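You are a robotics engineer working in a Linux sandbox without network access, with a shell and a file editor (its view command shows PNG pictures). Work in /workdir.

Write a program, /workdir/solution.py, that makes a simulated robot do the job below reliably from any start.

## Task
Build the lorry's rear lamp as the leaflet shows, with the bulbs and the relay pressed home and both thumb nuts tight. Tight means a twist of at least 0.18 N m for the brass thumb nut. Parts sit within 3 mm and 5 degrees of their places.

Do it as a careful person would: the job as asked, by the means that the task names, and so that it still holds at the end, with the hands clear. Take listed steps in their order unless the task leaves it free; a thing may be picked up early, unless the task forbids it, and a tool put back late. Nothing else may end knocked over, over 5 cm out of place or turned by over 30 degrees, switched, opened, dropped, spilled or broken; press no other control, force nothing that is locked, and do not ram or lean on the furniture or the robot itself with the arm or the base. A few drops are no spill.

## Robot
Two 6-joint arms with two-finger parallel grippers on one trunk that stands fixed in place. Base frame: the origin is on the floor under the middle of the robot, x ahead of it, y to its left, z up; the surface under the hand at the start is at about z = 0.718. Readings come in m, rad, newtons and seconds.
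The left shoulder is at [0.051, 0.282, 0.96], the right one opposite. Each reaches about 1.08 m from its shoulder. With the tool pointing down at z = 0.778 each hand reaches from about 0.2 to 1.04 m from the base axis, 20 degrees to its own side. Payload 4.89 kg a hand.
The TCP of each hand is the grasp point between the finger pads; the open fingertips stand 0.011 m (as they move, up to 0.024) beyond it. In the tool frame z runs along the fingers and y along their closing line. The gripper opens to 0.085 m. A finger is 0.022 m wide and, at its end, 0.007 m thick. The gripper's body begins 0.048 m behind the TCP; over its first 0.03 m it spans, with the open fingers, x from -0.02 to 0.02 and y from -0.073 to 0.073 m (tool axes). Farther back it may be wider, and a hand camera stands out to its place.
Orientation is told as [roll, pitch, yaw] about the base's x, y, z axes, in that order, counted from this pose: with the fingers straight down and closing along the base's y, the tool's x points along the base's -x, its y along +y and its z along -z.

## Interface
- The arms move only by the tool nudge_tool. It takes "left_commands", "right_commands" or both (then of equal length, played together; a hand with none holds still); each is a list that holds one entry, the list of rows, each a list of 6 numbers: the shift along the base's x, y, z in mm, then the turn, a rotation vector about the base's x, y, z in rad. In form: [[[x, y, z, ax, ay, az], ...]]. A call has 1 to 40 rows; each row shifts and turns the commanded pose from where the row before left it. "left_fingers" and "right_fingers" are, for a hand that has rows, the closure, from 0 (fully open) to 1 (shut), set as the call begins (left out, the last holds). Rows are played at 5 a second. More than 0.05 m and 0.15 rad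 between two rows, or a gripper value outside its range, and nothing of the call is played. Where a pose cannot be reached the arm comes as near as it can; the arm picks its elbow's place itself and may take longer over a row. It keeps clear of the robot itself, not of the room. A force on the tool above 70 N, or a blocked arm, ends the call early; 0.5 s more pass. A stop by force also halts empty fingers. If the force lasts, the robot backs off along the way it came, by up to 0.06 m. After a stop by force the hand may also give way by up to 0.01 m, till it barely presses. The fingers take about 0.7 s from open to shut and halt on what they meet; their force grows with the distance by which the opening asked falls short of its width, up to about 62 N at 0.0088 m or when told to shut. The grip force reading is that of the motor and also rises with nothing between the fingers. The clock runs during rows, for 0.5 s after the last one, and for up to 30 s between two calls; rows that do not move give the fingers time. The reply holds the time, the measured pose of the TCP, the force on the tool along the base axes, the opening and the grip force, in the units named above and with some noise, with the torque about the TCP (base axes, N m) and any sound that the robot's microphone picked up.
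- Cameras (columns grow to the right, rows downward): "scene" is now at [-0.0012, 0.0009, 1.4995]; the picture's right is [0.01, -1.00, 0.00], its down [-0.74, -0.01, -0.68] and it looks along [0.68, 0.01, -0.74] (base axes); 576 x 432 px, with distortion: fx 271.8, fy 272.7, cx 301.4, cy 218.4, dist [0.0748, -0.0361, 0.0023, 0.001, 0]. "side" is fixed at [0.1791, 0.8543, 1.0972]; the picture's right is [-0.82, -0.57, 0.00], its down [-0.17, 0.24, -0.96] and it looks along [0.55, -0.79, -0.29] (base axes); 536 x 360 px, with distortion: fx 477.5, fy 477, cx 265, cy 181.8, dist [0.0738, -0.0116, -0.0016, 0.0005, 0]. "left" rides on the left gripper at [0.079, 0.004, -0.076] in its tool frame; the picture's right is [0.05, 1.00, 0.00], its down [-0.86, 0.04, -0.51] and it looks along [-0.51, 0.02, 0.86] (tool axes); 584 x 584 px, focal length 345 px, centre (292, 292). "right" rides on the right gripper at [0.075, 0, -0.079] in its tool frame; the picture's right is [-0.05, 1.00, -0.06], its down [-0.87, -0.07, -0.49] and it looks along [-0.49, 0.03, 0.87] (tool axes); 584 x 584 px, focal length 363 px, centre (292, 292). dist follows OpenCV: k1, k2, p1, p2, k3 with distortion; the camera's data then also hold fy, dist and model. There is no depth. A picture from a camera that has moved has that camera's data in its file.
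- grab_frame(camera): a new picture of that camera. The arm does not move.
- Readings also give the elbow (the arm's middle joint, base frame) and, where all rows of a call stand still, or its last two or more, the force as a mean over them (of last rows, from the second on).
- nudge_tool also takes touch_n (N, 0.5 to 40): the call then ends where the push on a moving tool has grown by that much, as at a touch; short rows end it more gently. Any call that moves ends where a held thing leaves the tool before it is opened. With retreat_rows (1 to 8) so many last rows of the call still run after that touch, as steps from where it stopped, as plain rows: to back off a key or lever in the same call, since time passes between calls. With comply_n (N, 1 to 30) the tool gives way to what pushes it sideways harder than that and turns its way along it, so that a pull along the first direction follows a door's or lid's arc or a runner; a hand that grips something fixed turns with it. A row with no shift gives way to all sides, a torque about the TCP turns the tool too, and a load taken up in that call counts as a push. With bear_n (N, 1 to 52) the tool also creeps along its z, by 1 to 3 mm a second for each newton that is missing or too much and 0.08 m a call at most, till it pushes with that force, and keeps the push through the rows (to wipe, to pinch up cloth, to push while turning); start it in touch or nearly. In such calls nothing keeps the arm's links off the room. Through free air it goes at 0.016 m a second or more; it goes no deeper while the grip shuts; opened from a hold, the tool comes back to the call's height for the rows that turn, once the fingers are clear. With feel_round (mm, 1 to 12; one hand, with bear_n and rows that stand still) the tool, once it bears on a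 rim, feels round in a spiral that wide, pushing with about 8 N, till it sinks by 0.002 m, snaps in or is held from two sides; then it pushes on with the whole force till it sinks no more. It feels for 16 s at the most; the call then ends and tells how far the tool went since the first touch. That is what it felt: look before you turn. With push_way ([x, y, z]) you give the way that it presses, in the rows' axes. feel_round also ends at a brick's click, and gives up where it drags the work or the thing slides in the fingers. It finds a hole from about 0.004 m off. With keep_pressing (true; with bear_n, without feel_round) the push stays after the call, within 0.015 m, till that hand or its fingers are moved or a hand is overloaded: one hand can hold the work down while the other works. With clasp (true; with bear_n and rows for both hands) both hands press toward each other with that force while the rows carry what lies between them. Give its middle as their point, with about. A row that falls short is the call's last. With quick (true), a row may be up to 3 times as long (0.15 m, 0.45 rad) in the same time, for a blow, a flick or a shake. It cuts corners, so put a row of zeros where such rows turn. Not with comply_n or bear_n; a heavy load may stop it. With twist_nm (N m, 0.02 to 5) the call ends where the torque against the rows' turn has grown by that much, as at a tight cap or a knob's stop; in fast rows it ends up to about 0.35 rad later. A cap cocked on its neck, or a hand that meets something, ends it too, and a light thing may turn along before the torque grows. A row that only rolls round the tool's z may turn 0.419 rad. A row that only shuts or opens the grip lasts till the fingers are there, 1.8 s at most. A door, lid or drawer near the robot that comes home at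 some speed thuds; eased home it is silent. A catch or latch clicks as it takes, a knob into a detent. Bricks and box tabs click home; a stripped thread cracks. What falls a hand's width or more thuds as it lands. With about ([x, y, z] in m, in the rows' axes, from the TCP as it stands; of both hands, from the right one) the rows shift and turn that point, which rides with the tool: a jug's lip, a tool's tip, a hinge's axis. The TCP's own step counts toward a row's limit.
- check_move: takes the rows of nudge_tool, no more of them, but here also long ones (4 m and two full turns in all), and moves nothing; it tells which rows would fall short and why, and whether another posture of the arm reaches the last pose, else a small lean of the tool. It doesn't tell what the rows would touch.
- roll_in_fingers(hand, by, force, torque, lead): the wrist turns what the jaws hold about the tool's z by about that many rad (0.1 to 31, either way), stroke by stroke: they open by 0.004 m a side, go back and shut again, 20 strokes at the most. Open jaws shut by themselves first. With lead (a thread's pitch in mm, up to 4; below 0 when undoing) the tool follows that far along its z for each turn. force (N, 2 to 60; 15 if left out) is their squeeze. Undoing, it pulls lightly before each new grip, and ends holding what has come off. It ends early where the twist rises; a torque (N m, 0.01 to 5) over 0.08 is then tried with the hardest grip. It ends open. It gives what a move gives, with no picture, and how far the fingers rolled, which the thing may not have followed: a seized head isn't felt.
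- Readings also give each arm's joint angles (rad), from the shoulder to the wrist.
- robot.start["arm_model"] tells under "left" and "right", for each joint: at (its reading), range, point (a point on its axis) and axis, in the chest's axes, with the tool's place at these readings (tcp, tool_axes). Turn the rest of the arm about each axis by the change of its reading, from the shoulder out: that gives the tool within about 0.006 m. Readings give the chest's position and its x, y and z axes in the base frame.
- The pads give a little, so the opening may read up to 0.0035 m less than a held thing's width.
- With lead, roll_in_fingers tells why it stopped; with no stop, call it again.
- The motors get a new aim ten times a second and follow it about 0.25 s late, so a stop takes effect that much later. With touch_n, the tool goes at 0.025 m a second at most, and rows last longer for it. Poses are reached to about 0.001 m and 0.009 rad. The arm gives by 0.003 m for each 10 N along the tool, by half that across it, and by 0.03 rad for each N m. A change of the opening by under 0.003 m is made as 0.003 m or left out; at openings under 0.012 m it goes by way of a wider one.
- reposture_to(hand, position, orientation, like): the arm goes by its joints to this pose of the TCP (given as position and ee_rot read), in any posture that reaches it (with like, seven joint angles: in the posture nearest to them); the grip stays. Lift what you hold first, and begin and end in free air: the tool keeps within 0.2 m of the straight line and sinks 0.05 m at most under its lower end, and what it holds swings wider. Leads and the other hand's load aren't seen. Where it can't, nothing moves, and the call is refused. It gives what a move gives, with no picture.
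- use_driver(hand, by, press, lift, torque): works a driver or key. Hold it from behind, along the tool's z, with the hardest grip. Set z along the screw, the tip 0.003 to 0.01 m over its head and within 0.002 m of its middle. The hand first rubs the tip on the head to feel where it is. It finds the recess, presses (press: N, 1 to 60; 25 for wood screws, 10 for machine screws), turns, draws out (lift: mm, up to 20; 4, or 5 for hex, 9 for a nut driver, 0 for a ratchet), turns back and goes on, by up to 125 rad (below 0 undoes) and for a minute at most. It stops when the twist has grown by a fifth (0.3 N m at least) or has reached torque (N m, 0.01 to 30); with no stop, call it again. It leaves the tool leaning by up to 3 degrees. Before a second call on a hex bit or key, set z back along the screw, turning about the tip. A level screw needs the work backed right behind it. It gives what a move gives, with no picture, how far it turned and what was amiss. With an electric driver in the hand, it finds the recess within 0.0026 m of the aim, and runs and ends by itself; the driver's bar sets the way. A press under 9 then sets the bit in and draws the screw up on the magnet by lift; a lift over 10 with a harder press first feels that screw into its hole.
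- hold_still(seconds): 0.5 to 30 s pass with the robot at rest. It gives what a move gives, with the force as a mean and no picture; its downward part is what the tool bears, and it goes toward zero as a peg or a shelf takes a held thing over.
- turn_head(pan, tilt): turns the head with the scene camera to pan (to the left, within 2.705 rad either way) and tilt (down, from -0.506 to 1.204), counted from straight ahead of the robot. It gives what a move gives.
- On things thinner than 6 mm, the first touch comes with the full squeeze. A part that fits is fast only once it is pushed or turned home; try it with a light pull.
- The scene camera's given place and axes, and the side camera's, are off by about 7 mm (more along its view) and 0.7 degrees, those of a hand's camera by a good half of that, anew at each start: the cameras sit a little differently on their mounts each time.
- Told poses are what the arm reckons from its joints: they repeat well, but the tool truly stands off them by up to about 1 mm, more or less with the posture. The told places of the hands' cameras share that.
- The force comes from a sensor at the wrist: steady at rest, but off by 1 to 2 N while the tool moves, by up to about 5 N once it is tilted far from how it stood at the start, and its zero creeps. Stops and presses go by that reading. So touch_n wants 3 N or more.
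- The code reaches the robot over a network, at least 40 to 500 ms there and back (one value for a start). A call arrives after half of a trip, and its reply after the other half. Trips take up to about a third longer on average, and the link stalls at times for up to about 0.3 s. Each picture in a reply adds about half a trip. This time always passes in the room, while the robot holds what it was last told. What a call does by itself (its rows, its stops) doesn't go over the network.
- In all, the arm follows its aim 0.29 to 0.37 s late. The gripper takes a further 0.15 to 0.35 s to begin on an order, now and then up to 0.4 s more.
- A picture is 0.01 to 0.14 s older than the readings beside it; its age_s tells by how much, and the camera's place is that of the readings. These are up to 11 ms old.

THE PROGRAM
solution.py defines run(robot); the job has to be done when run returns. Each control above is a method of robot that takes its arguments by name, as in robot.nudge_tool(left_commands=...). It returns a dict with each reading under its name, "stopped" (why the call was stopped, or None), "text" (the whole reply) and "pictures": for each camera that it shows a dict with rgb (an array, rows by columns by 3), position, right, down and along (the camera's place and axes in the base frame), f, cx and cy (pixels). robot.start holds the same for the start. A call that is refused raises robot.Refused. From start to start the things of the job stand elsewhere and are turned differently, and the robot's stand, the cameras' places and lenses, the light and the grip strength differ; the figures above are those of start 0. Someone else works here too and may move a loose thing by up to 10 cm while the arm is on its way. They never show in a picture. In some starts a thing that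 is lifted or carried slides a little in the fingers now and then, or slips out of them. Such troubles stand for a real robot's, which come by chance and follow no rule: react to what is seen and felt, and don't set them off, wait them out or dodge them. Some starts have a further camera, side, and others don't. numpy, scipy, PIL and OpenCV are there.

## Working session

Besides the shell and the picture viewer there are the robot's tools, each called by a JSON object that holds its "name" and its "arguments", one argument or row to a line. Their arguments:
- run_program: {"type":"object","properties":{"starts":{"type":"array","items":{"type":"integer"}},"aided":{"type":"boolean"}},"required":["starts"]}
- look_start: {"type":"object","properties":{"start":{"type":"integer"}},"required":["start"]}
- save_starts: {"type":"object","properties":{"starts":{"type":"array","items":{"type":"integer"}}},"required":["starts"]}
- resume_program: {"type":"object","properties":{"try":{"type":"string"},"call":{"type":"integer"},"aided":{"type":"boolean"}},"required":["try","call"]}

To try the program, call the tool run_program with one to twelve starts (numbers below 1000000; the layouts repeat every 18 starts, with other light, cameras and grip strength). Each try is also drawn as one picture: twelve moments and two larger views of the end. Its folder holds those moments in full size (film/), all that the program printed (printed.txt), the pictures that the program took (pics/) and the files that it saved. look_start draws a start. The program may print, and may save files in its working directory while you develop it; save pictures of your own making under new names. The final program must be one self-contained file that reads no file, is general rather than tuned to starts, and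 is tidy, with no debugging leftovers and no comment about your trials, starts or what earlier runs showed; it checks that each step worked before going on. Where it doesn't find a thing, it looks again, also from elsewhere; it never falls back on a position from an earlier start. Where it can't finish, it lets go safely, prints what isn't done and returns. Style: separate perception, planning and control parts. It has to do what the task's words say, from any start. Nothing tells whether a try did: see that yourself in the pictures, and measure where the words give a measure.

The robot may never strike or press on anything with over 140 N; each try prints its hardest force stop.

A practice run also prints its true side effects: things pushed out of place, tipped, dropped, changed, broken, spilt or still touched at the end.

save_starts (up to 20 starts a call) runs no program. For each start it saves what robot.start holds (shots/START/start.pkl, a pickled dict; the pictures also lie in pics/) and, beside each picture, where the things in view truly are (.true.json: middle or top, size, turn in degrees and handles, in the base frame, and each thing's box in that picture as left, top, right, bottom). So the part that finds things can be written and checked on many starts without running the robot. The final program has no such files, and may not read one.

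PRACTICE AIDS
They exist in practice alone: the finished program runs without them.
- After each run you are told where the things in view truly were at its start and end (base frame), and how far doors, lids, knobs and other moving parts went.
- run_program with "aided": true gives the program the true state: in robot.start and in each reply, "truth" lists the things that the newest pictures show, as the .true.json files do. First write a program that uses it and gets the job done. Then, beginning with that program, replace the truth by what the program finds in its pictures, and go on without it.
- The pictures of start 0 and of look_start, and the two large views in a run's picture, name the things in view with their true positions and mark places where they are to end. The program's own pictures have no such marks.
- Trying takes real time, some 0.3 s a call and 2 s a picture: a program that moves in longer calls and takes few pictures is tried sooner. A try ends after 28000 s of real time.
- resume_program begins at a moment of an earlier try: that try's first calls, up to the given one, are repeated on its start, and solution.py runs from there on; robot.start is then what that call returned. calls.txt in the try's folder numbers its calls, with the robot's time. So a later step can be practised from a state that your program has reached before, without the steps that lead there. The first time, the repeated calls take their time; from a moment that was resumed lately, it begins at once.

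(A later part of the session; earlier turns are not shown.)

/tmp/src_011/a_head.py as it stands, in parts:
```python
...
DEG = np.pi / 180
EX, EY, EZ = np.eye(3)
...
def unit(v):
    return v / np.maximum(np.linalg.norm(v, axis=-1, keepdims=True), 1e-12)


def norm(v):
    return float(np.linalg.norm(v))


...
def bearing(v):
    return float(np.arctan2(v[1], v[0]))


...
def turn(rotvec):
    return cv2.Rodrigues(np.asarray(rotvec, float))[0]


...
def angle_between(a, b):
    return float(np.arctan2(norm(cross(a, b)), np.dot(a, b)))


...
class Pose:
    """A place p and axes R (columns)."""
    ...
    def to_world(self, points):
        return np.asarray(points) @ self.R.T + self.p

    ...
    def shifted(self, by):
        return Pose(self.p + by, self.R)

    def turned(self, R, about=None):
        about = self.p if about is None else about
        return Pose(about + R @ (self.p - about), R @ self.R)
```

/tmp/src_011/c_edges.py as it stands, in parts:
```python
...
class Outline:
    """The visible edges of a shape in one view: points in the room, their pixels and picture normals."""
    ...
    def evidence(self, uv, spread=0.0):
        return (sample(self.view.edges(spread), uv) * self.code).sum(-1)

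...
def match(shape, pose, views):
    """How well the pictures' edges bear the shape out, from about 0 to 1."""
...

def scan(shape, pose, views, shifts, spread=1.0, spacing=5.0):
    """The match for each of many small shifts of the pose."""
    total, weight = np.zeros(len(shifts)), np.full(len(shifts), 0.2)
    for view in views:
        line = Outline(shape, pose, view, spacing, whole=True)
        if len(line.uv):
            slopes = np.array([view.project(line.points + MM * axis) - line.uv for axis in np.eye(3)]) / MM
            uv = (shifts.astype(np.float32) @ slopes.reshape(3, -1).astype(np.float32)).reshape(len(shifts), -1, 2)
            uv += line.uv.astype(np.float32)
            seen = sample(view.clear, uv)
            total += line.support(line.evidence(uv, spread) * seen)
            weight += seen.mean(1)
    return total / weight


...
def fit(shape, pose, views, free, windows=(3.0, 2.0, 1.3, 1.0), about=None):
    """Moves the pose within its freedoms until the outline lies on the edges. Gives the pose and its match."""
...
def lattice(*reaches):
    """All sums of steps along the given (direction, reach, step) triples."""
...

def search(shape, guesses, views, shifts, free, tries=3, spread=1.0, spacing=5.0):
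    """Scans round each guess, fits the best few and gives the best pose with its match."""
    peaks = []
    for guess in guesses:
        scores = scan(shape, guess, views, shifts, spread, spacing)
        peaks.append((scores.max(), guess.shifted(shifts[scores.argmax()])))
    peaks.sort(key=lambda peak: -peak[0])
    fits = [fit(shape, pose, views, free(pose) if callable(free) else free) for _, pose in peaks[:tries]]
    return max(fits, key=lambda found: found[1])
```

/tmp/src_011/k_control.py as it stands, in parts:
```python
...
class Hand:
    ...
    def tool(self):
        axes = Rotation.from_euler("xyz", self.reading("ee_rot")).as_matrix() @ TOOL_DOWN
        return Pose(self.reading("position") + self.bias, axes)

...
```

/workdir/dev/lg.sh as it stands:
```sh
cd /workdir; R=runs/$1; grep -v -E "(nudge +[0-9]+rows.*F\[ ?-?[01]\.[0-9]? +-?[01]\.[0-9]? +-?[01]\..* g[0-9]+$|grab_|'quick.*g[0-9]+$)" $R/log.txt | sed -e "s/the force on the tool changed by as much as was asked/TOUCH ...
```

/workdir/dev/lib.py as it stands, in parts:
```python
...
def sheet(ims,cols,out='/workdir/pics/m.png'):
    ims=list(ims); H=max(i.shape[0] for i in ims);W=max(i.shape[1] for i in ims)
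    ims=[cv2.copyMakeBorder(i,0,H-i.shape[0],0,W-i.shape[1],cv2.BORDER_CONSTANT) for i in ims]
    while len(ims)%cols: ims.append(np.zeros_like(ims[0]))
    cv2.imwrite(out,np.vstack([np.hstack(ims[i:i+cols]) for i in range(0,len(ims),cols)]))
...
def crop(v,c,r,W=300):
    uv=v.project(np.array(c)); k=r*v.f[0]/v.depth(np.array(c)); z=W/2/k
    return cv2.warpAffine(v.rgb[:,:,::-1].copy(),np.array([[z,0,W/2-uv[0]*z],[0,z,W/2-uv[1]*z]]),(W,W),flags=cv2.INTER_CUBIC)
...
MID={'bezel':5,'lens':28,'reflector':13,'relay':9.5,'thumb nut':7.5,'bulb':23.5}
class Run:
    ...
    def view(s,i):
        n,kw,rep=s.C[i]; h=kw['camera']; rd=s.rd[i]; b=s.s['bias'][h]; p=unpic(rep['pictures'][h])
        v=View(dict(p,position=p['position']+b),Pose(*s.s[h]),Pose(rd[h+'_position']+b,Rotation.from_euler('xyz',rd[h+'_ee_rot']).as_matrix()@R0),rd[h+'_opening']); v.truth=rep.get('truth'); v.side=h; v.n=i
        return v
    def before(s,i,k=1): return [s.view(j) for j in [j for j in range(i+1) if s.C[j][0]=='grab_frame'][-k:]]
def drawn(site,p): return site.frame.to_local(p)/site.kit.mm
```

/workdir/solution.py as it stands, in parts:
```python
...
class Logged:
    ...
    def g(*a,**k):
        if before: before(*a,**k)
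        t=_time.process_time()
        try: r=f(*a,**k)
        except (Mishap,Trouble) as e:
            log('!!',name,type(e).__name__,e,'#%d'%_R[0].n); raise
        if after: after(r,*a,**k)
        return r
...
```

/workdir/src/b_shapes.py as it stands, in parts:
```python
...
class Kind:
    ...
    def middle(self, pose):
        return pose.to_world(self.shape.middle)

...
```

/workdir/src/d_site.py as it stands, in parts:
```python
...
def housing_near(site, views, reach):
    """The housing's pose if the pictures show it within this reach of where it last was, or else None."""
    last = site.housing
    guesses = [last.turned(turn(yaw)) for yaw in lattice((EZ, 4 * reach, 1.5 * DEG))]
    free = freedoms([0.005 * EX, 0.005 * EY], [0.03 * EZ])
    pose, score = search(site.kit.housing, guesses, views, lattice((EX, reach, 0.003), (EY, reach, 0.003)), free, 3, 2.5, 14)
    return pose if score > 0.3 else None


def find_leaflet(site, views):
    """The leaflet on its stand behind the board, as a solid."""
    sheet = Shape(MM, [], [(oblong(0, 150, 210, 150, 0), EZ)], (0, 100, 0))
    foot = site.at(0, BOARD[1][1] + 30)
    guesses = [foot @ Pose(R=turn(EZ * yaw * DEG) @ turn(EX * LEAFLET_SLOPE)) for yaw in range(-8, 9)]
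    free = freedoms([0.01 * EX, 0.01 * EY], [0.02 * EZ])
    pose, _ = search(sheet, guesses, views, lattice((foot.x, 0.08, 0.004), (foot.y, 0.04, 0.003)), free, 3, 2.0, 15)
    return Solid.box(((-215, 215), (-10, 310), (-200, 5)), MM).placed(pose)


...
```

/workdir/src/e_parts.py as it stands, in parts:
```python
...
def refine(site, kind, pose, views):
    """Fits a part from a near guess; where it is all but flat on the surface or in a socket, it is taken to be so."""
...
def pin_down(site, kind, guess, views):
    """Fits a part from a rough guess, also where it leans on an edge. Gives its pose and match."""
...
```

```bash
cd /workdir; for s in 2 4 6 8 10 11; do echo "--- $s"; sh dev/lg.sh 011_start$s 200 | awk '/STEP bezel/{c++} /STEP thumb/{c+=5} c==1' | grep -v "^#[0-9]* [12]rows" | sed -n '2,19p' | sed 's/{touch_n: 5}/T/; s/ op[0-9.]* g[0-9]*//'; done
```

```text
--- 2
EXAMINE #353 bezel at[ -9.4 152. -0.5] t0 err[ 0.1 0.4 -0.9] T0 s0.42
PLAN bezel R c1.8 tilt20/20 w71 op85/85 seat
SEEN #358 bezel at[ -9.4 152. -0.5] t0 err[ 0.1 0.4 -0.9] T0 s0.40 [-0.2  0.1  0. ]
#359 T 8rows r t650 p[931.4 -59.6 747.8] r[ 0.1 -20.4 66.7] F[-0.6 -1.7 1. ] T[ 0.14 -0.12 0.02]
#363 {f: 0.218} 2rows r t655 p[931.4 -58.7 747.3] r[ 0. -20.4 66.7] F[-0.3 -1.8 1.3] T[ 0.1 -0.14 0.01]
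#365 10rows r t659 p[804.2 -61.8 824. ] r[ -0.2 -20.2 72.6] F[-0.8 -2. -0.8] T[ 0.2 -0.16 -0.01]
INHAND #366 bezel at[-0.3 24.2 77.1] t0 err[-0.1 0.2 0.1] T0 s0.00 MOVED at[-3.1 24.6 65.1] t32 err[ 0.5 3. -11.8] T0 s0.07
#368 T 3rows r t666 p[807.8 -52.7 822.1] r[-0.1 11.3 72.6] F[ 0.7 -0.1 -0.4] T[0.12 0.12 0.01]
#369 T 22rows r t668 p[807.4 -52.8 807.7] r[-0.2 11.8 72.2] F[ 0.3 -0.1 1. ] T[-0.01 0.18 0.07] @ 7 : TOUCH
#370 {bear_n: 8, feel_round: 4} 2rows r t672 p[807.2 -54. 795.1] r[ 0.7 11.6 74.9] F[ 1. 0.5 -1.8] T[-0.06 0.17 0. ] {[-0.0004, -0.0011, -0.0123]} @ 2 : it sank and bears again, or is held 
#371 T 13rows r t673 p[807.1 -54.3 791.1] r[ 0.8 11.6 74.9] F[ 0.6 0. -1.9] T[0.02 0.14 0.04] @ 4 : TOUCH
#372 {bear_n: 8, feel_round: 4} 2rows r t680 p[807. -53.9 754.5] r[ 0.1 11.9 75.9] F[1.7 0.3 0.6] T[0.03 0.28 0.01] {[-0.0002, 0.0004, -0.0214]} @ 2 : it sank and bears again, or is held fr
#373 T 2rows r t682 p[806.9 -54. 757.3] r[ 0.1 11.9 75.9] F[ 1.6 0.1 -1.8] T[ 0. 0.26 -0.02]
LOWER #373 False [-0.5 -1.3 -8.4]
#374 11rows r t685 p[806.9 -54.1 833.2] r[ 0.1 11.9 75.9] F[ 1.5 0.9 -2.2] T[-0.11 0.24 -0.01]
INHAND #375 bezel at[ 1.8 24.2 77.1] t0 err[ -1.2 -2.8 -13.8] T1 s0.06 MOVED at[-0.5 24.2 82. ] t0 err[-1. -0.6 -9. ] T1 s0.17
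#376 T 4rows r t687 p[806.9 -55. 817.6] r[-0.9 12.2 73.5] F[ 1.2 0.8 -0.5] T[-0.07 0.19 0.02]
#378 T 22rows r t691 p[807.9 -54.5 803.7] r[ 0.3 11.9 72.3] F[1. 0.6 0.6] T[-0.09 0.18 0.08] @ 7 : TOUCH
--- 4
EXAMINE #420 bezel at[-20.8 147.8 -0.7] t0 err[-0.4 -0.1 -0.7] T0 s0.44
PLAN bezel L c1.6 tilt10/10 w70 op85/85 seat
SEEN #426 bezel at[-20.8 147.8 -0.7] t0 err[-0.4 -0.1 -0.7] T0 s0.36 [-0.2 -0.3  0.1]
#427 T 8rows l t864 p[918.3 64.4 750.2] r[ -0.3 -10.3 -63.7] F[-0.8 -0.2 0.6] T[ 0.14 -0.09 0.05]
#431 {f: 0.233} 2rows l t870 p[918. 64. 751.4] r[ 0.2 -10.1 -63.5] F[ 0. -0.8 1.1] T[0.2 0.02 0.03]
INHAND #434 bezel at[-0.4 23.7 77.5] t0 err[-0.7 -0.4 -0.5] T1 s0.32 
#435 T 3rows l t877 p[799. 35.8 815.9] r[ 0.2 -10. -55.7] F[-0.1 -0.5 -1. ] T[0.15 0.03 0.05]
#436 T 22rows l t881 p[799.7 35.4 776.9] r[ 0. -10.1 -55.3] F[ 0.5 -0.8 0.9] T[0.17 0.05 0.05] @ 16 : TOUCH
#437 {bear_n: 8, feel_round: 4} 2rows l t899 p[796.7 35.1 758.9] r[ 0.1 -9.9 -52.7] F[-0.3 0.8 4.3] T[ 0.1 0.1 -0.28] {[-0.0026, -0.0002, -0.0024]}
#438 T 3rows l t901 p[796.7 35.1 759. ] r[ 0. -10. -52.7] F[-0.1 -0.1 0.3] T[0.1 0.01 0.03] @ 3 : TOUCH
LOWER #438 True [-2.5 -0.3 -1.6]
#440 {f: 0.0} 2rows l t904 p[796.3 35.1 759. ] r[ 0. -10. -52.3] F[ 0.4 -0.6 0. ] T[0.17 0.08 0.01]
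NOTSEEN #443 bezel at[-0. 24. 9.] t0 err[ 1.6 1.2 -1.3] T0 s0.06 [ 0.  -0.5  0.4]
EXAMINE #447 bezel at[ 1.5 22.1 9. ] t0 err[-0.2 -0.4 -1.3] T0 s0.29
--- 6
EXAMINE #424 bezel at[ -6.4 147.2 0.1] t0 err[ 0.4 -0.8 0.4] T0 s0.40
PLAN bezel L c1.1 tilt0/0 w68 op84/84 seat
SEEN #427 bezel at[ -6.4 147.2 0.1] t0 err[ 0.4 -0.8 0.4] T0 s0.43 [-0.1  0.2 -0.1]
#428 T 7rows l t810 p[801. 154.1 749.7] r[ 0.2 -0.1 -44.9] F[0.3 0. 1.2] T[0.01 0.04 0.01]
#429 {f: 0.255} 2rows l t813 p[801.1 154.1 749.9] r[ 0.2 -0.1 -44.9] F[0. 0. 1.4] T[ 0.03 -0.01 0.03]
INHAND #432 bezel at[ 0.5 24.2 77.3] t0 err[-0.4 -0.3 -0.3] T0 s0.31 
#433 T 3rows l t818 p[683.4 149.2 811.7] r[ 0.1 0. -60.9] F[ 0.1 -0.2 0.2] T[0.04 0. 0.01]
#437 T 21rows l t825 p[683.6 149.5 779.7] r[ 0.2 0. -61.1] F[ 1.4 0.5 -0.3] T[-0.02 0.01 0.15] @ 13 : TOUCH
#438 {bear_n: 8, feel_round: 4} 2rows l t831 p[682.7 150.8 759.2] r[ -0.4 -1. -60.7] F[-0.1 0.1 1.7] T[ 0.04 -0.01 -0.01] {[-0.0007, 0.0014, -0.0108]} @ 2 : it sank and bears again, or is h
#439 T 4rows l t832 p[682.8 150.8 759.2] r[ -0.4 -1. -60.6] F[-0.2 0.1 2. ] T[ 0. -0.07 0.01] @ 3 : TOUCH
LOWER #439 True [-0.5  1.2  1.1]
#441 {f: 0.008} 2rows l t834 p[682.7 150.9 759.7] r[ -0.4 -1. -60.6] F[0.2 0.2 1.4] T[-0.02 0.03 0.02]
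NOTSEEN #444 bezel at[-0. 24. 9.] t0 err[ 0.5 -1.8 -1.2] T0 s0.09 [-0.1  0.5 -0.3]
EXAMINE #448 bezel at[-1. 23.7 9. ] t0 err[ 0.2 -0.8 -1.2] T0 s0.29
--- 8
EXAMINE #328 bezel at[ 0.2 155.9 0.1] t0 err[-0.5 0.2 0.4] T0 s0.45
PLAN bezel R c1.0 tilt0/0 w68 op84/84 seat
SEEN #331 bezel at[ 0.2 155.9 0.1] t0 err[-0.5 0.2 0.4] T0 s0.34 [-0.1  0.1  0. ]
#332 T 7rows r t669 p[ 888.5 -144.9 747.3] r[ 0.4 0. 53.5] F[0.6 0.1 0.8] T[-0.01 0.09 0.01]
#336 {f: 0.253} 2rows r t675 p[ 888.1 -144.5 748.2] r[ 0.4 0. 53. ] F[ 0.3 -0.4 0. ] T[-0.01 0.08 -0.04]
INHAND #339 bezel at[-0.1 23.5 78. ] t0 err[-0.5 0.6 1.6] T0 s0.25 MOVED at[-0.3 23.6 76.6] t1 err[-0.4 0.7 0.2] T0 s0.42
#340 T 2rows r t681 p[ 762.8 -129.4 812.1] r[ 0.3 -0.2 53. ] F[ 0.3 0.4 -0.8] T[-0.05 0.05 0.02]
#343 T 21rows r t687 p[ 762.9 -129.5 778.8] r[-0.2 -0.5 53.1] F[1. 0. 0.6] T[ 0. 0.2 -0.04] @ 14 : TOUCH
#344 {bear_n: 8, feel_round: 4} 2rows r t690 p[ 762.9 -130.3 768.7] r[ 0.1 -1. 52.3] F[0.9 0.5 1.1] T[-0.04 0.15 0.04] {[0.0001, -0.0004, -0.0098]} @ 2 : it sank and bears again, or is held
#345 T 7rows r t692 p[ 762.9 -130.3 768.7] r[ 0.1 -1. 52.3] F[1.5 0.2 0.9] T[0.01 0.18 0.01] @ 3 : TOUCH
#346 {bear_n: 8, feel_round: 4} 2rows r t701 p[ 765.4 -130.2 755. ] r[ 0. 0.1 49.3] F[-0.1 -0.2 1.2] T[0.04 0.02 0.02] {[0.0025, -0.0001, -0.0138]} @ 2 : it sank and bears again, or is held
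#347 T 2rows r t703 p[ 765.4 -130.2 755. ] r[ 0. 0.1 49.3] F[-0.5 -0.1 1.3] T[ 0.02 -0.04 0.01] @ 2 : TOUCH
LOWER #347 True [ 2.5 -0.3 -2.4]
#349 {f: 0.006} 2rows r t706 p[ 765.5 -130.1 755.4] r[ 0. 0.1 49.3] F[ 0.9 -0.4 0.3] T[0.06 0.13 0.01]
NOTSEEN #352 bezel at[-0. 24. 9.] t0 err[-1. 1.4 -1.1] T0 s0.07 [ 0.2 -0.3 -0. ]
EXAMINE #356 bezel at[ 1.7 25.2 9. ] t0 err[-0.1 -0.3 -1.1] T0 s0.31
--- 10
EXAMINE #348 bezel at[ 0.9 145. -0.4] t0 err[ 0. -0.1 0.1] T0 s0.40
PLAN bezel L c1.2 tilt10/10 w71 op85/85 seat
SEEN #354 bezel at[ 0.9 145. -0.4] t0 err[ 0. -0.1 0.1] T0 s0.40 [ 0.  0. -0.]
#355 T 7rows l t703 p[862.6 -23.1 748.3] r[ -0.6 -9.8 -45.7] F[0. 1.2 1. ] T[-0.14 -0.01 -0.03]
#358 {f: 0.226} 2rows l t708 p[862.5 -22.4 748.8] r[ -0.3 -10.2 -45.8] F[-0.1 0.7 0.7] T[-0.07 0. -0.04]
INHAND #361 bezel at[ 0.7 23.6 77.3] t0 err[-0.2 0.1 -0.5] T0 s0.33 
#362 T 3rows l t714 p[743.2 -15.4 814. ] r[ 0. -10. -63.5] F[-0.1 1. -0.6] T[-0.11 0. -0.02]
#363 T 22rows l t717 p[743.5 -15.4 800.3] r[ 0. -9.9 -63.5] F[ 0. 1. -0.8] T[-0.12 -0.05 -0.05] @ 7 : TOUCH
#364 {bear_n: 8, feel_round: 4} 2rows l t724 p[742.6 -15.3 785.5] r[ -0.6 -9.5 -61.2] F[-0.4 1.1 1.4] T[-0.14 -0.05 -0.03] {[-0.0007, 0.0004, -0.0148]} @ 2 : it sank and bears again, or is 
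#365 T 12rows l t725 p[742.6 -15.3 785.4] r[ -0.6 -9.5 -61.2] F[0. 0.6 1.6] T[-0.16 0.01 0. ] @ 3 : TOUCH
#366 {bear_n: 8, feel_round: 4} 2rows l t733 p[741.8 -14.9 774.5] r[ 0. -8.8 -58.9] F[0.6 0.9 1.7] T[-0.07 0.03 -0.04] {[-0.0006, 0.0003, -0.0109]} @ 2 : it sank and bears again, or is held
#367 T 9rows l t735 p[741.9 -14.9 774.4] r[ 0. -8.9 -58.9] F[0.1 1.1 1.1] T[-0.2 0.01 -0.04] @ 3 : TOUCH
#368 {bear_n: 8, feel_round: 4} 2rows l t749 p[741.2 -14.6 768.4] r[ -0.3 -9.6 -57.8] F[0.5 0.7 0.9] T[-0.14 -0.05 -0.05] {[-0.0008, 0.0001, -0.006]} @ 2 : it sank and bears again, or is he
LOWER #368 False [-1.8  0.7 10.5]
INHAND #370 bezel at[-0.6 22. 77.3] t0 err[-0.6 1.4 -9.5] T10 s0.03 
#371 T 3rows l t755 p[743.4 -15.2 814.4] r[ -0.2 -10.7 -61.9] F[ 0.2 0.5 -1. ] T[-0.06 0.02 -0.03]
#374 T 22rows l t760 p[744.1 -15.9 803.7] r[ -0.2 -9.6 -63.3] F[0.7 0.6 1.6] T[-0.14 -0.03 0.03] @ 6 : TOUCH
#375 {bear_n: 8, feel_round: 6} 2rows l t767 p[745.7 -15. 791.5] r[ -0.3 -7.3 -63. ] F[0.3 0.6 2.3] T[-0.13 -0.01 0.03] {[0.0021, 0.0009, -0.0121]} @ 2 : it sank and bears again, or is held
--- 11
EXAMINE #340 bezel at[ 17.7 171.4 -0.3] t0 err[-0.1 0.3 0.7] T0 s0.41
PLAN bezel R c1.6 tilt20/20 w67 op83/83 seat
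SEEN #345 bezel at[ 17.7 171.4 -0.3] t0 err[-0.1 0.3 0.7] T0 s0.47 [-0. -0. -0.]
#346 T 7rows r t589 p[943.8 -89. 753.4] r[ 0. -20.2 59.8] F[0.1 0.1 0.8] T[-0.07 0.02 0. ]
#347 {f: 0.266} 2rows r t590 p[943.8 -89. 753.4] r[ 0. -20.2 59.8] F[0. 0.1 0.9] T[-0.06 0. 0. ]
INHAND #350 bezel at[ 0.1 23.6 77. ] t0 err[ 0.1 -0.1 0. ] T0 s0.00 MOVED at[ 0.9 23.6 58.4] t17 err[ -0. -0.8 -17.4] T0 s0.10
#352 T 3rows r t599 p[811.6 -49.5 831.2] r[-0.1 -3.9 69. ] F[0.2 0.2 0.1] T[-0.05 0.04 -0.02]
#353 T 21rows r t602 p[810.8 -50.2 810.4] r[ 0.1 -3.8 69.2] F[-0.1 -0.5 0.6] T[-0.02 0.08 0.03] @ 9 : TOUCH
#354 {bear_n: 8, feel_round: 4} 2rows r t608 p[809.9 -50. 801.4] r[-0.7 -3. 71.1] F[-0.3 -1.1 2. ] T[-0.05 0.03 0. ] {[-0.0007, 0.0002, -0.009]} @ 2 : it sank and bears again, or is held fr
#355 T 11rows r t609 p[809.9 -50. 801.4] r[-0.7 -3. 71. ] F[0.1 0. 1.3] T[-0.07 0.01 -0.01] @ 3 : TOUCH
#356 {bear_n: 8, feel_round: 4} 2rows r t613 p[809.4 -50.7 791. ] r[-1.7 -2.8 71.7] F[0.5 0.4 1.1] T[-0.15 -0.05 -0.02] {[-0.0006, -0.0009, -0.0104]} @ 2 : it sank and bears again, or is he
#357 T 7rows r t614 p[809.7 -50.7 790.6] r[-1.8 -2.8 71.7] F[1.2 0.7 0.4] T[-0.04 -0.01 -0.02] @ 3 : TOUCH
#358 {bear_n: 8, feel_round: 4} 2rows r t620 p[810.8 -51.1 784.8] r[-1.1 -2.7 72.2] F[0.2 0. 2.2] T[ 0.01 -0.05 -0.03] {[0.0012, -0.0004, -0.0057]} @ 2 : it sank and bears again, or is held
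LOWER #358 False [-0.7 -1.7  6.7]
INHAND #360 bezel at[ 2.5 24.5 77.3] t1 err[ -1.3 -4.4 -17.6] T9 s0.05 MOVED at[-4.1 25.6 92.3] t9 err[ 0.3 1.6 -3.6] T9 s0.16
#362 T 3rows r t627 p[809.5 -57.1 817.5] r[ 0.7 -11.2 69.5] F[-0.1 0. 0.2] T[-0.04 -0.01 -0.02]
#366 T 21rows r t633 p[808.7 -56.5 809.6] r[ 0.1 -11.5 69.3] F[0.9 0.5 0.4] T[-0.04 0.05 0.05] @ 6 : TOUCH
#367 {bear_n: 8, feel_round: 6} 2rows r t639 p[809.4 -55. 761.3] r[ 0.4 -10.8 71.8] F[-0.8 0.3 1.7] T[-0.05 -0.08 0.01] {[0.0007, 0.001, -0.0477]} @ 2 : it sank and bears again, or is held 
```

```bash
cd /workdir; cat > dev/v1.py <<'E'
exec(open('/workdir/dev/lib.py').read())
for s,e,n in ((4,420,434),(6,424,432),(8,328,339),(9,382,390),(10,348,361),(2,353,366),(11,340,350)):
    R=Run('011_start%d'%s); T=R.C[n][2]['truth']; print('--',s,'site yaw %.2f'%(bearing(R.site.frame.x)/DEG))
    k=[k for k in R.K if k[0]=='examine' and k[1]==e][0][2]; P=Pose(*k['pose']); t=[t for t in R.C[e][2]['truth'] if 'bezel' in t['name']][0]
    print('  examined yaw %.2f'%(bearing(P.x)/DEG),t['yaw'])
    k=[k for k in R.K if k[0]=='inhand' and k[1]==n][0][2]; P=R.view(n).tool@Pose(*k['held']); print('  believed yaw %.2f'%(bearing(P.x)/DEG))
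    for t in T:
        if any(w in t['name'] for w in('bezel','lens','housing')): print('  ',t['name'],drawn(R.site,np.array(t['centre'])).round(1),t['yaw'],t['tilt'])
print(t)
E
python3 dev/v1.py
```

```text
-- 4 site yaw -85.98
  examined yaw 86.39 -93.0
  believed yaw -85.65
   amber lamp lens [-80.   24.9  28.8] -70.0 0
   red lamp lens [ 1.3 24.3 28.8] 85.0 0
   white lamp lens [79.4 24.  28.8] -109.0 0
   chrome lamp bezel [-0.8 24.5 78. ] -86.0 1
   rear lamp housing [-0.5 -0.2  6.2] -86.0 0
-- 6 site yaw -91.06
  examined yaw 104.98 105.0
  believed yaw -90.91
   amber lamp lens [-80.9  24.1  29.2] -99.0 0
   red lamp lens [ 0.3 23.5 29.2] -86.0 0
   white lamp lens [79.3 23.9 29.2] -137.0 0
   chrome lamp bezel [ 0.2 24.6 77.7] 89.0 0
   rear lamp housing [-0.3 -0.7  6. ] -91.0 0
-- 8 site yaw -96.91
  examined yaw 83.17 -97.0
  believed yaw 83.00
   amber lamp lens [-80.2  25.9  29.1] -70.0 0
   red lamp lens [ 0.3 25.1 29.1] 77.0 0
   white lamp lens [79.9 24.1 29.1] 76.0 0
   chrome lamp bezel [ 0.5 24.1 76.4] -97.0 0
   rear lamp housing [1.2 0.8 6. ] -98.0 0
-- 9 site yaw -82.96
  examined yaw 89.09 89.0
  believed yaw 96.98
   amber lamp lens [-79.6  23.3  28.6] -126.0 0
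   red lamp lens [-0.  23.6 28.6] 66.0 0
   white lamp lens [80.4 22.9 28.6] 29.0 0
   chrome lamp bezel [-0.2 22.6 76.2] -83.0 1
   rear lamp housing [ 0.  -0.8  5.4] -83.0 0
-- 10 site yaw -93.31
  examined yaw 104.17 -76.0
  believed yaw -93.48
   amber lamp lens [-80.8  24.1  29.1] 86.0 0
   red lamp lens [-0.3 23.7 29.1] -122.0 0
   white lamp lens [79.1 24.2 29.1] -11.0 0
   chrome lamp bezel [ 0.7 23.7 77.9] -94.0 0
   rear lamp housing [-1.   0.2  5.7] -93.0 0
-- 2 site yaw -92.62
  examined yaw 81.64 81.0
  believed yaw 87.53
   amber lamp lens [-80.8  24.6  28.6] -102.0 0
   red lamp lens [-0.1 24.3 28.6] 134.0 0
   white lamp lens [78.6 23.8 28.6] 43.0 0
   chrome lamp bezel [-0.1 24.3 76.9] 87.0 0
   rear lamp housing [0.  0.1 6.4] -93.0 0
-- 11 site yaw -95.89
  examined yaw 74.93 -105.0
  believed yaw 84.01
   amber lamp lens [-79.5  23.9  28.8] -38.0 0
   red lamp lens [ 0.  23.5 28.8] -101.0 0
   white lamp lens [80.5 24.3 28.8] 149.0 0
   chrome lamp bezel [ 0.  23.5 76.9] -96.0 0
   rear lamp housing [ 0.3 -0.1  5.3] -96.0 0
{'name': 'lamp leaflet', 'centre': [1.098, -0.073, 0.85], 'size': [0.42, 0.193, 0.265], 'yaw': -96.0, 'tilt': 0, 'foot_top_z': [0.717, 0.982]}
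```

```bash
cd /workdir; python3 - <<'E'
import re
def sub(f,a,b):
    s=open(f).read(); assert s.count(a)==1,(f,a,s.count(a)); open(f,'w').write(s.replace(a,b))
f='src/c_edges.py'
sub(f,'''def search(shape, guesses, views, shifts, free, tries=3, spread=1.0, spacing=5.0):
    """Scans round each guess, fits the best few and gives the best pose with its match."""
    peaks = []
    for guess in guesses:
        scores = scan(shape, guess, views, shifts, spread, spacing)
        peaks.append((scores.max(), guess.shifted(shifts[scores.argmax()])))
    peaks.sort(key=lambda peak: -peak[0])
    fits = [fit(shape, pose, views, free(pose) if callable(free) else free) for _, pose in peaks[:tries]]
    return max(fits, key=lambda found: found[1])
''','''def likeliest(shape, guesses, views, shifts, spread=1.0, spacing=5.0):
    """Each guess at its best shift, the best match first."""
    scans = [(scan(shape, guess, views, shifts, spread, spacing), guess) for guess in guesses]
    return [guess.shifted(shifts[scores.argmax()]) for scores, guess in sorted(scans, key=lambda found: -found[0].max())]


def search(shape, guesses, views, shifts, free, spread=1.0, spacing=5.0):
    """Scans round each guess, fits the best few and gives the best pose with its match."""
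    fits = [fit(shape, pose, views, free(pose) if callable(free) else free)
            for pose in likeliest(shape, guesses, views, shifts, spread, spacing)[:3]]
    return max(fits, key=lambda found: found[1])
''')
sub(f,'''def scan(shape,''','''def explained(shape, pose, views):
    """How much of the pictures' edges the shape accounts for."""
    return sum((line.evidence(line.uv) - 0.15).sum() for line in (Outline(shape, pose, view) for view in views))


def scan(shape,''')
f='src/d_site.py'
sub(f,'free, 3, 2.5, 14)','free, 2.5, 14)'); sub(f,'free, 3, 2.0, 15)','free, 2.0, 15)')
E
cat > dev/v2.py <<'E'
exec(open('/workdir/dev/lib.py').read())
import time
def any_way_up(site, kind, near, views):
    turns = [turn(EZ * yaw) @ turn(EY * tilt) for tilt in np.arange(0, 181, 20) * DEG
             for yaw in np.linspace(0, 2 * np.pi, 1 + round(15 * np.sin(tilt)), endpoint=False)]
    guesses = [Pose(near - R @ kind.shape.middle, R) for R in turns]
    shifts = lattice((EX, 0.0126, 0.0025), (EY, 0.0126, 0.0025), (unit(views[0].eye.p - near), 0.0161, 0.004))
    L=likeliest(kind.shape, guesses, views, shifts, 1.8, 7.0)[:6]
    L.append(L[0].turned(turn(L[0].x*np.pi),L[0].p+L[0].z*kind.height/2))
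    return [refine(site, kind, guess, views) for guess in L]
for s in sys.argv[2:]:
    R=Run('011_start'+s); site=R.site; kit=R.kit; seen=set()
    for what,n,k in R.K:
        if what!='examine' or k['kind']=='bezel' or (k['kind']=='bulb')!=(sys.argv[1]=='bulb'): continue
        kind=R.kind(k['kind']); g=Pose(*k['guess']); V=R.before(n,2)[::-1]
        ts=[t for t in V[0].truth if kind.name in t['name']]
        if not ts: continue
        t=min(ts,key=lambda t:norm(kind.middle(g)-t['centre']))
        key=(tuple(t['centre']),tuple(g.p.round(2)))
        if key in seen: continue
        seen.add(key)
        def d(P,s): return 'e%.0f t%d s%.2f x%d'%(norm(P.to_world([0,0,MID[kind.name]*kit.mm])-t['centre'])*1000,round(angle_between(P.z,EZ)/DEG),s,explained(kind.shape,P,V))
        a=pin_down(site,kind,g,V); t0=time.time(); F=any_way_up(site,kind,kind.middle(g),V); dt=time.time()-t0
        F.sort(key=lambda f:-explained(kind.shape,f[0],V)); alt=[f for f in F if angle_between(f[0].z,a[0].z)>25*DEG or norm(f[0].p-a[0].p)>.005]
        if alt and (explained(kind.shape,alt[0][0],V)>0.75*explained(kind.shape,a[0],V)) and kind.name!='relay' or norm(a[0].to_world([0,0,MID[kind.name]*kit.mm])-t['centre'])>.003:
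            print(s,n,kind.name[:4],'T%d'%t['tilt'],'guess',d(g,0)[:8],'| near',d(*a),'| alt',d(*alt[0]) if alt else '','%.1fs'%dt,flush=True)
    print(s,len(seen),'cases')
E
(python3 dev/v2.py bulb 0 1 2 3 4 5 6 7 8 9 10 11 > /tmp/a.txt &  python3 dev/v2.py other 0 1 2 3 4 5 6 7 8 9 10 11 > /tmp/b.txt; wait); cat /tmp/a.txt /tmp/b.txt
```

```text
0 4 cases
1 181 bulb T81 guess e105 t0  | near e105 t0 s0.15 x10 | alt e104 t42 s0.20 x20 0.5s
1 242 bulb T68 guess e6 t0 s0 | near e16 t3 s-0.01 x-11 | alt e1 t68 s0.27 x58 0.5s
1 253 bulb T68 guess e162 t23 | near e164 t52 s0.22 x-19 | alt e167 t12 s0.26 x32 0.5s
1 263 bulb T68 guess e168 t9  | near e169 t12 s0.28 x32 | alt e168 t21 s0.22 x-2 0.5s
1 301 bulb T68 guess e157 t9  | near e159 t11 s0.29 x32 | alt e157 t22 s0.25 x4 0.5s
1 338 bulb T68 guess e449 t78 | near e454 t94 s0.06 x-21 | alt e449 t114 s0.06 x-12 0.8s
1 9 cases
2 4 cases
3 262 bulb T81 guess e6 t1 s0 | near e12 t8 s0.20 x26 | alt e1 t80 s0.35 x64 0.5s
3 270 bulb T80 guess e14 t6 s | near e14 t3 s0.18 x16 | alt e1 t80 s0.31 x57 0.5s
3 279 bulb T80 guess e15 t9 s | near e7 t49 s0.20 x31 | alt e1 t80 s0.33 x62 0.5s
3 301 bulb T104 guess e12 t0 s | near e11 t0 s0.14 x17 | alt e15 t41 s0.13 x19 0.5s
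3 306 bulb T104 guess e17 t2 s | near e19 t7 s0.23 x35 | alt e20 t20 s0.22 x26 0.5s
3 7 cases
4 228 bulb T45 guess e14 t0 s | near e18 t3 s0.11 x6 | alt e22 t38 s0.12 x-2 0.6s
4 238 bulb T45 guess e7 t81 s | near e2 t57 s0.26 x55 | alt e1 t48 s0.40 x79 0.5s
4 6 cases
5 174 bulb T44 guess e14 t0 s | near e15 t10 s0.08 x-2 | alt e24 t40 s0.13 x2 0.5s
5 184 bulb T80 guess e80 t6 s | near e76 t11 s0.20 x19 | alt e78 t18 s0.20 x17 0.5s
5 194 bulb T80 guess e50 t39  | near e44 t38 s0.11 x0 | alt e42 t7 s0.19 x19 0.5s
5 232 bulb T80 guess e99 t83  | near e91 t84 s0.11 x-7 | alt e86 t20 s0.09 x-2 0.5s
5 5 cases
6 194 bulb T81 guess e53 t0 s | near e52 t0 s0.16 x8 | alt e51 t43 s0.21 x21 0.5s
6 232 bulb T81 guess e30 t30  | near e26 t21 s0.00 x-21 | alt e26 t175 s0.06 x-5 0.4s
6 7 cases
7 235 bulb T81 guess e113 t0  | near e113 t0 s0.11 x2 | alt e108 t39 s0.21 x26 0.5s
7 352 bulb T172 guess e54 t0 s | near e55 t0 s0.10 x3 | alt e50 t44 s0.18 x20 0.5s
7 368 bulb T172 guess e14 t80  | near e14 t90 s0.22 x19 | alt e1 t172 s0.38 x68 0.6s
7 377 bulb T172 guess e16 t80  | near e16 t80 s0.12 x15 | alt e3 t162 s0.32 x28 0.6s
7 387 bulb T172 guess e17 t80  | near e14 t91 s0.21 x28 | alt e18 t20 s0.10 x21 0.5s
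7 400 bulb T172 guess e14 t80  | near e13 t95 s0.20 x23 | alt e16 t80 s0.15 x17 0.6s
7 429 bulb T103 guess e11 t0 s | near e11 t0 s0.19 x20 | alt e2 t105 s0.34 x78 0.6s
7 11 cases
8 3 cases
9 265 bulb T81 guess e9 t0 s0 | near e13 t2 s-0.03 x-17 | alt e16 t20 s0.12 x13 0.5s
9 5 cases
10 5 cases
11 3 cases
0 84 refl T0 guess e1 t0 s0 | near e1 t1 s0.40 x133 | alt e3 t177 s0.32 x123 0.7s
0 107 refl T0 guess e1 t0 s0 | near e1 t0 s0.43 x168 | alt e5 t174 s0.37 x153 0.6s
0 3 cases
1 84 refl T0 guess e1 t0 s0 | near e1 t0 s0.38 x144 | alt e6 t168 s0.31 x126 0.7s
1 106 refl T0 guess e1 t0 s0 | near e1 t0 s0.33 x129 | alt e4 t176 s0.29 x124 0.7s
1 128 refl T0 guess e2 t0 s0 | near e0 t0 s0.45 x191 | alt e6 t167 s0.36 x149 0.7s
1 3 cases
2 84 refl T0 guess e1 t0 s0 | near e0 t0 s0.33 x154 | alt e3 t178 s0.30 x131 0.7s
2 102 refl T0 guess e0 t0 s0 | near e0 t0 s0.37 x174 | alt e6 t168 s0.30 x135 0.8s
2 124 refl T0 guess e1 t0 s0 | near e1 t0 s0.42 x211 | alt e2 t176 s0.31 x171 0.8s
2 6 cases
3 84 refl T0 guess e1 t0 s0 | near e1 t0 s0.33 x128 | alt e5 t166 s0.27 x101 0.7s
3 117 refl T0 guess e85 t0 s | near e88 t14 s0.00 x-76 | alt e75 t121 s0.01 x-45 0.6s
3 148 refl T0 guess e1 t0 s0 | near e1 t0 s0.40 x147 | alt e4 t171 s0.32 x124 0.7s
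3 5 cases
4 84 refl T0 guess e1 t0 s0 | near e1 t0 s0.31 x141 | alt e5 t166 s0.29 x121 0.8s
4 109 refl T0 guess e1 t0 s0 | near e1 t0 s0.43 x194 | alt e3 t176 s0.30 x153 0.8s
4 452 thum T0 guess e1 t0 s0 | near e1 t0 s0.57 x137 | alt e4 t179 s0.45 x128 0.5s
4 489 thum T0 guess e1 t0 s0 | near e1 t0 s0.51 x128 | alt e5 t180 s0.42 x118 0.5s
4 512 thum T0 guess e4 t0 s0 | near e1 t1 s0.45 x117 | alt e4 t178 s0.34 x98 0.5s
4 533 thum T0 guess e5 t0 s0 | near e0 t0 s0.48 x124 | alt e4 t179 s0.36 x105 0.5s
4 556 thum T49 guess e10 t0 s | near e9 t9 s0.02 x-29 | alt e4 t137 s0.24 x47 0.5s
4 11 cases
5 84 refl T0 guess e1 t0 s0 | near e1 t0 s0.42 x205 | alt e3 t179 s0.36 x165 0.8s
5 106 refl T0 guess e0 t0 s0 | near e1 t0 s0.40 x195 | alt e6 t165 s0.30 x160 0.7s
5 3 cases
6 84 refl T0 guess e1 t0 s0 | near e0 t0 s0.37 x148 | alt e5 t173 s0.35 x154 0.7s
6 105 refl T0 guess e1 t0 s0 | near e1 t0 s0.42 x168 | alt e3 t167 s0.37 x136 0.6s
6 130 refl T0 guess e1 t0 s0 | near e1 t0 s0.38 x158 | alt e5 t167 s0.35 x137 0.7s
6 453 thum T0 guess e1 t0 s0 | near e1 t0 s0.54 x115 | alt e5 t179 s0.38 x95 0.5s
6 488 thum T0 guess e1 t0 s0 | near e1 t0 s0.56 x122 | alt e5 t180 s0.40 x103 0.5s
6 524 rela T90 guess e7 t92 s | near e8 t87 s0.45 x73 | alt e10 t90 s0.59 x100 0.4s
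6 15 cases
7 84 refl T0 guess e2 t0 s0 | near e2 t0 s0.41 x161 | alt e2 t178 s0.33 x130 0.8s
7 99 refl T90 guess e70 t0 s | near e78 t3 s-0.02 x-68 | alt e82 t81 s0.03 x-26 0.7s
7 147 refl T0 guess e9 t0 s0 | near e2 t0 s0.23 x70 | alt e3 t176 s0.36 x144 0.8s
7 169 refl T0 guess e2 t0 s0 | near e2 t0 s0.31 x118 | alt e2 t178 s0.29 x107 0.8s
7 6 cases
8 84 refl T0 guess e0 t0 s0 | near e1 t0 s0.40 x182 | alt e4 t176 s0.31 x158 0.9s
8 107 refl T0 guess e1 t0 s0 | near e1 t0 s0.34 x135 | alt e2 t177 s0.31 x138 0.8s
8 126 refl T0 guess e1 t0 s0 | near e1 t0 s0.39 x185 | alt e4 t176 s0.34 x158 0.8s
8 360 thum T0 guess e1 t0 s0 | near e1 t0 s0.59 x152 | alt e5 t179 s0.46 x133 0.6s
8 394 thum T0 guess e0 t0 s0 | near e1 t0 s0.52 x129 | alt e5 t179 s0.39 x113 0.6s
8 428 rela T90 guess e11 t90  | near e11 t90 s0.57 x114 | alt e6 t90 s0.49 x81 0.4s
8 508 rela T90 guess e20 t0 s | near e29 t13 s0.12 x0 | alt e8 t43 s0.13 x15 0.3s
8 518 rela T90 guess e11 t90  | near e11 t91 s0.70 x125 | alt e8 t6 s0.46 x95 0.4s
8 548 rela T90 guess e24 t0 s | near e24 t17 s0.07 x-3 | alt e24 t1 s0.10 x0 0.3s
8 558 rela T90 guess e8 t90 s | near e8 t90 s0.40 x72 | alt e9 t2 s0.55 x104 0.4s
8 575 rela T90 guess e51 t16  | near e49 t3 s0.02 x-21 | alt e40 t80 s0.02 x-19 0.3s
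8 585 rela T90 guess e9 t84 s | near e8 t90 s0.34 x49 | alt e8 t90 s0.35 x57 0.3s
8 642 rela T59 guess e17 t0 s | near e15 t16 s0.17 x19 | alt e6 t4 s0.22 x22 0.4s
8 652 rela T59 guess e8 t107  | near e10 t121 s0.61 x113 | alt e1 t59 s0.61 x113 0.4s
8 677 rela T91 guess e10 t0 s | near e6 t8 s0.12 x11 | alt e10 t87 s0.61 x105 0.4s
8 687 rela T91 guess e11 t89  | near e10 t88 s0.60 x107 | alt e9 t0 s0.43 x74 0.4s
8 28 cases
9 84 refl T0 guess e1 t0 s0 | near e1 t0 s0.44 x162 | alt e4 t175 s0.32 x146 0.7s
9 107 refl T0 guess e1 t0 s0 | near e1 t0 s0.45 x175 | alt e4 t177 s0.29 x148 0.7s
9 407 thum T0 guess e1 t0 s0 | near e1 t0 s0.67 x123 | alt e4 t166 s0.42 x100 0.4s
9 445 thum T0 guess e1 t0 s0 | near e1 t0 s0.60 x142 | alt e5 t180 s0.44 x124 0.5s
9 483 rela T90 guess e9 t90 s | near e9 t90 s0.40 x70 | alt e1 t90 s0.69 x117 0.4s
9 11 cases
10 84 refl T0 guess e1 t0 s0 | near e1 t0 s0.37 x134 | alt e4 t179 s0.29 x111 0.7s
10 123 refl T0 guess e1 t0 s0 | near e1 t0 s0.42 x156 | alt e5 t167 s0.40 x151 0.7s
10 444 thum T0 guess e1 t0 s0 | near e1 t0 s0.46 x119 | alt e4 t179 s0.39 x113 0.6s
10 477 rela T90 guess e11 t89  | near e11 t90 s0.72 x133 | alt e1 t90 s0.72 x132 0.4s
10 519 rela T90 guess e101 t0  | near e100 t4 s0.34 x55 | alt e99 t24 s0.22 x41 0.4s
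10 665 rela T60 guess e20 t0 s | near e12 t13 s0.04 x-3 | alt e11 t79 s0.16 x10 0.4s
10 675 rela T60 guess e9 t107  | near e11 t119 s0.56 x105 | alt e1 t61 s0.57 x106 0.4s
10 716 rela T79 guess e16 t0 s | near e15 t12 s0.03 x-6 | alt e19 t59 s0.11 x3 0.4s
10 726 rela T79 guess e11 t101 | near e11 t101 s0.47 x88 | alt e0 t79 s0.47 x88 0.4s
10 776 rela T0 guess e23 t0 s | near e26 t14 s0.04 x-13 | alt e20 t39 s0.10 x6 0.4s
10 786 rela T0 guess e5 t86 s | near e8 t86 s0.44 x77 | alt e1 t1 s0.66 x111 0.4s
10 24 cases
11 84 refl T0 guess e1 t0 s0 | near e0 t0 s0.36 x155 | alt e3 t179 s0.26 x120 0.8s
11 106 refl T0 guess e1 t0 s0 | near e1 t0 s0.37 x151 | alt e5 t166 s0.27 x114 0.9s
11 381 thum T0 guess e1 t0 s0 | near e1 t0 s0.58 x124 | alt e5 t178 s0.45 x112 0.6s
11 425 thum T0 guess e1 t0 s0 | near e1 t0 s0.50 x114 | alt e5 t179 s0.42 x110 0.5s
11 464 rela T90 guess e9 t84 s | near e8 t84 s0.47 x73 | alt e0 t90 s0.70 x106 0.3s
11 11 cases
```

```bash
cd /workdir; cat > dev/v3.py <<'E'
exec(open('/workdir/dev/lib.py').read())
ims=[];RS={}
for a in sys.argv[2:]:
    s,n=a.split(':'); R=RS.get(s) or Run(sys.argv[1]+'_start'+s); RS={s:R}; k=[k for k in R.K if k[0]=='examine' and k[1]==int(n)][0][2]; kind=R.kind(k['kind']); g=kind.middle(Pose(*k['guess']))
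    for v in R.before(int(n),2):
        ts=[t for t in v.truth or [] if kind.name in t['name']]
        t=min(ts,key=lambda t:norm(g-t['centre'])) if ts else dict(centre=g,tilt=-1)
        im=crop(v,t['centre'],max(.04,kind.radius),230); cv2.putText(im,a+' T%d'%t['tilt'],(3,14),0,.5,(0,255,255)); ims.append(im)
sheet(ims,6)
E
python3 dev/v3.py 011 7:84 7:147 7:169 3:301 3:306 4:228 5:174 9:265 4:556
```

```text
(no output)
```

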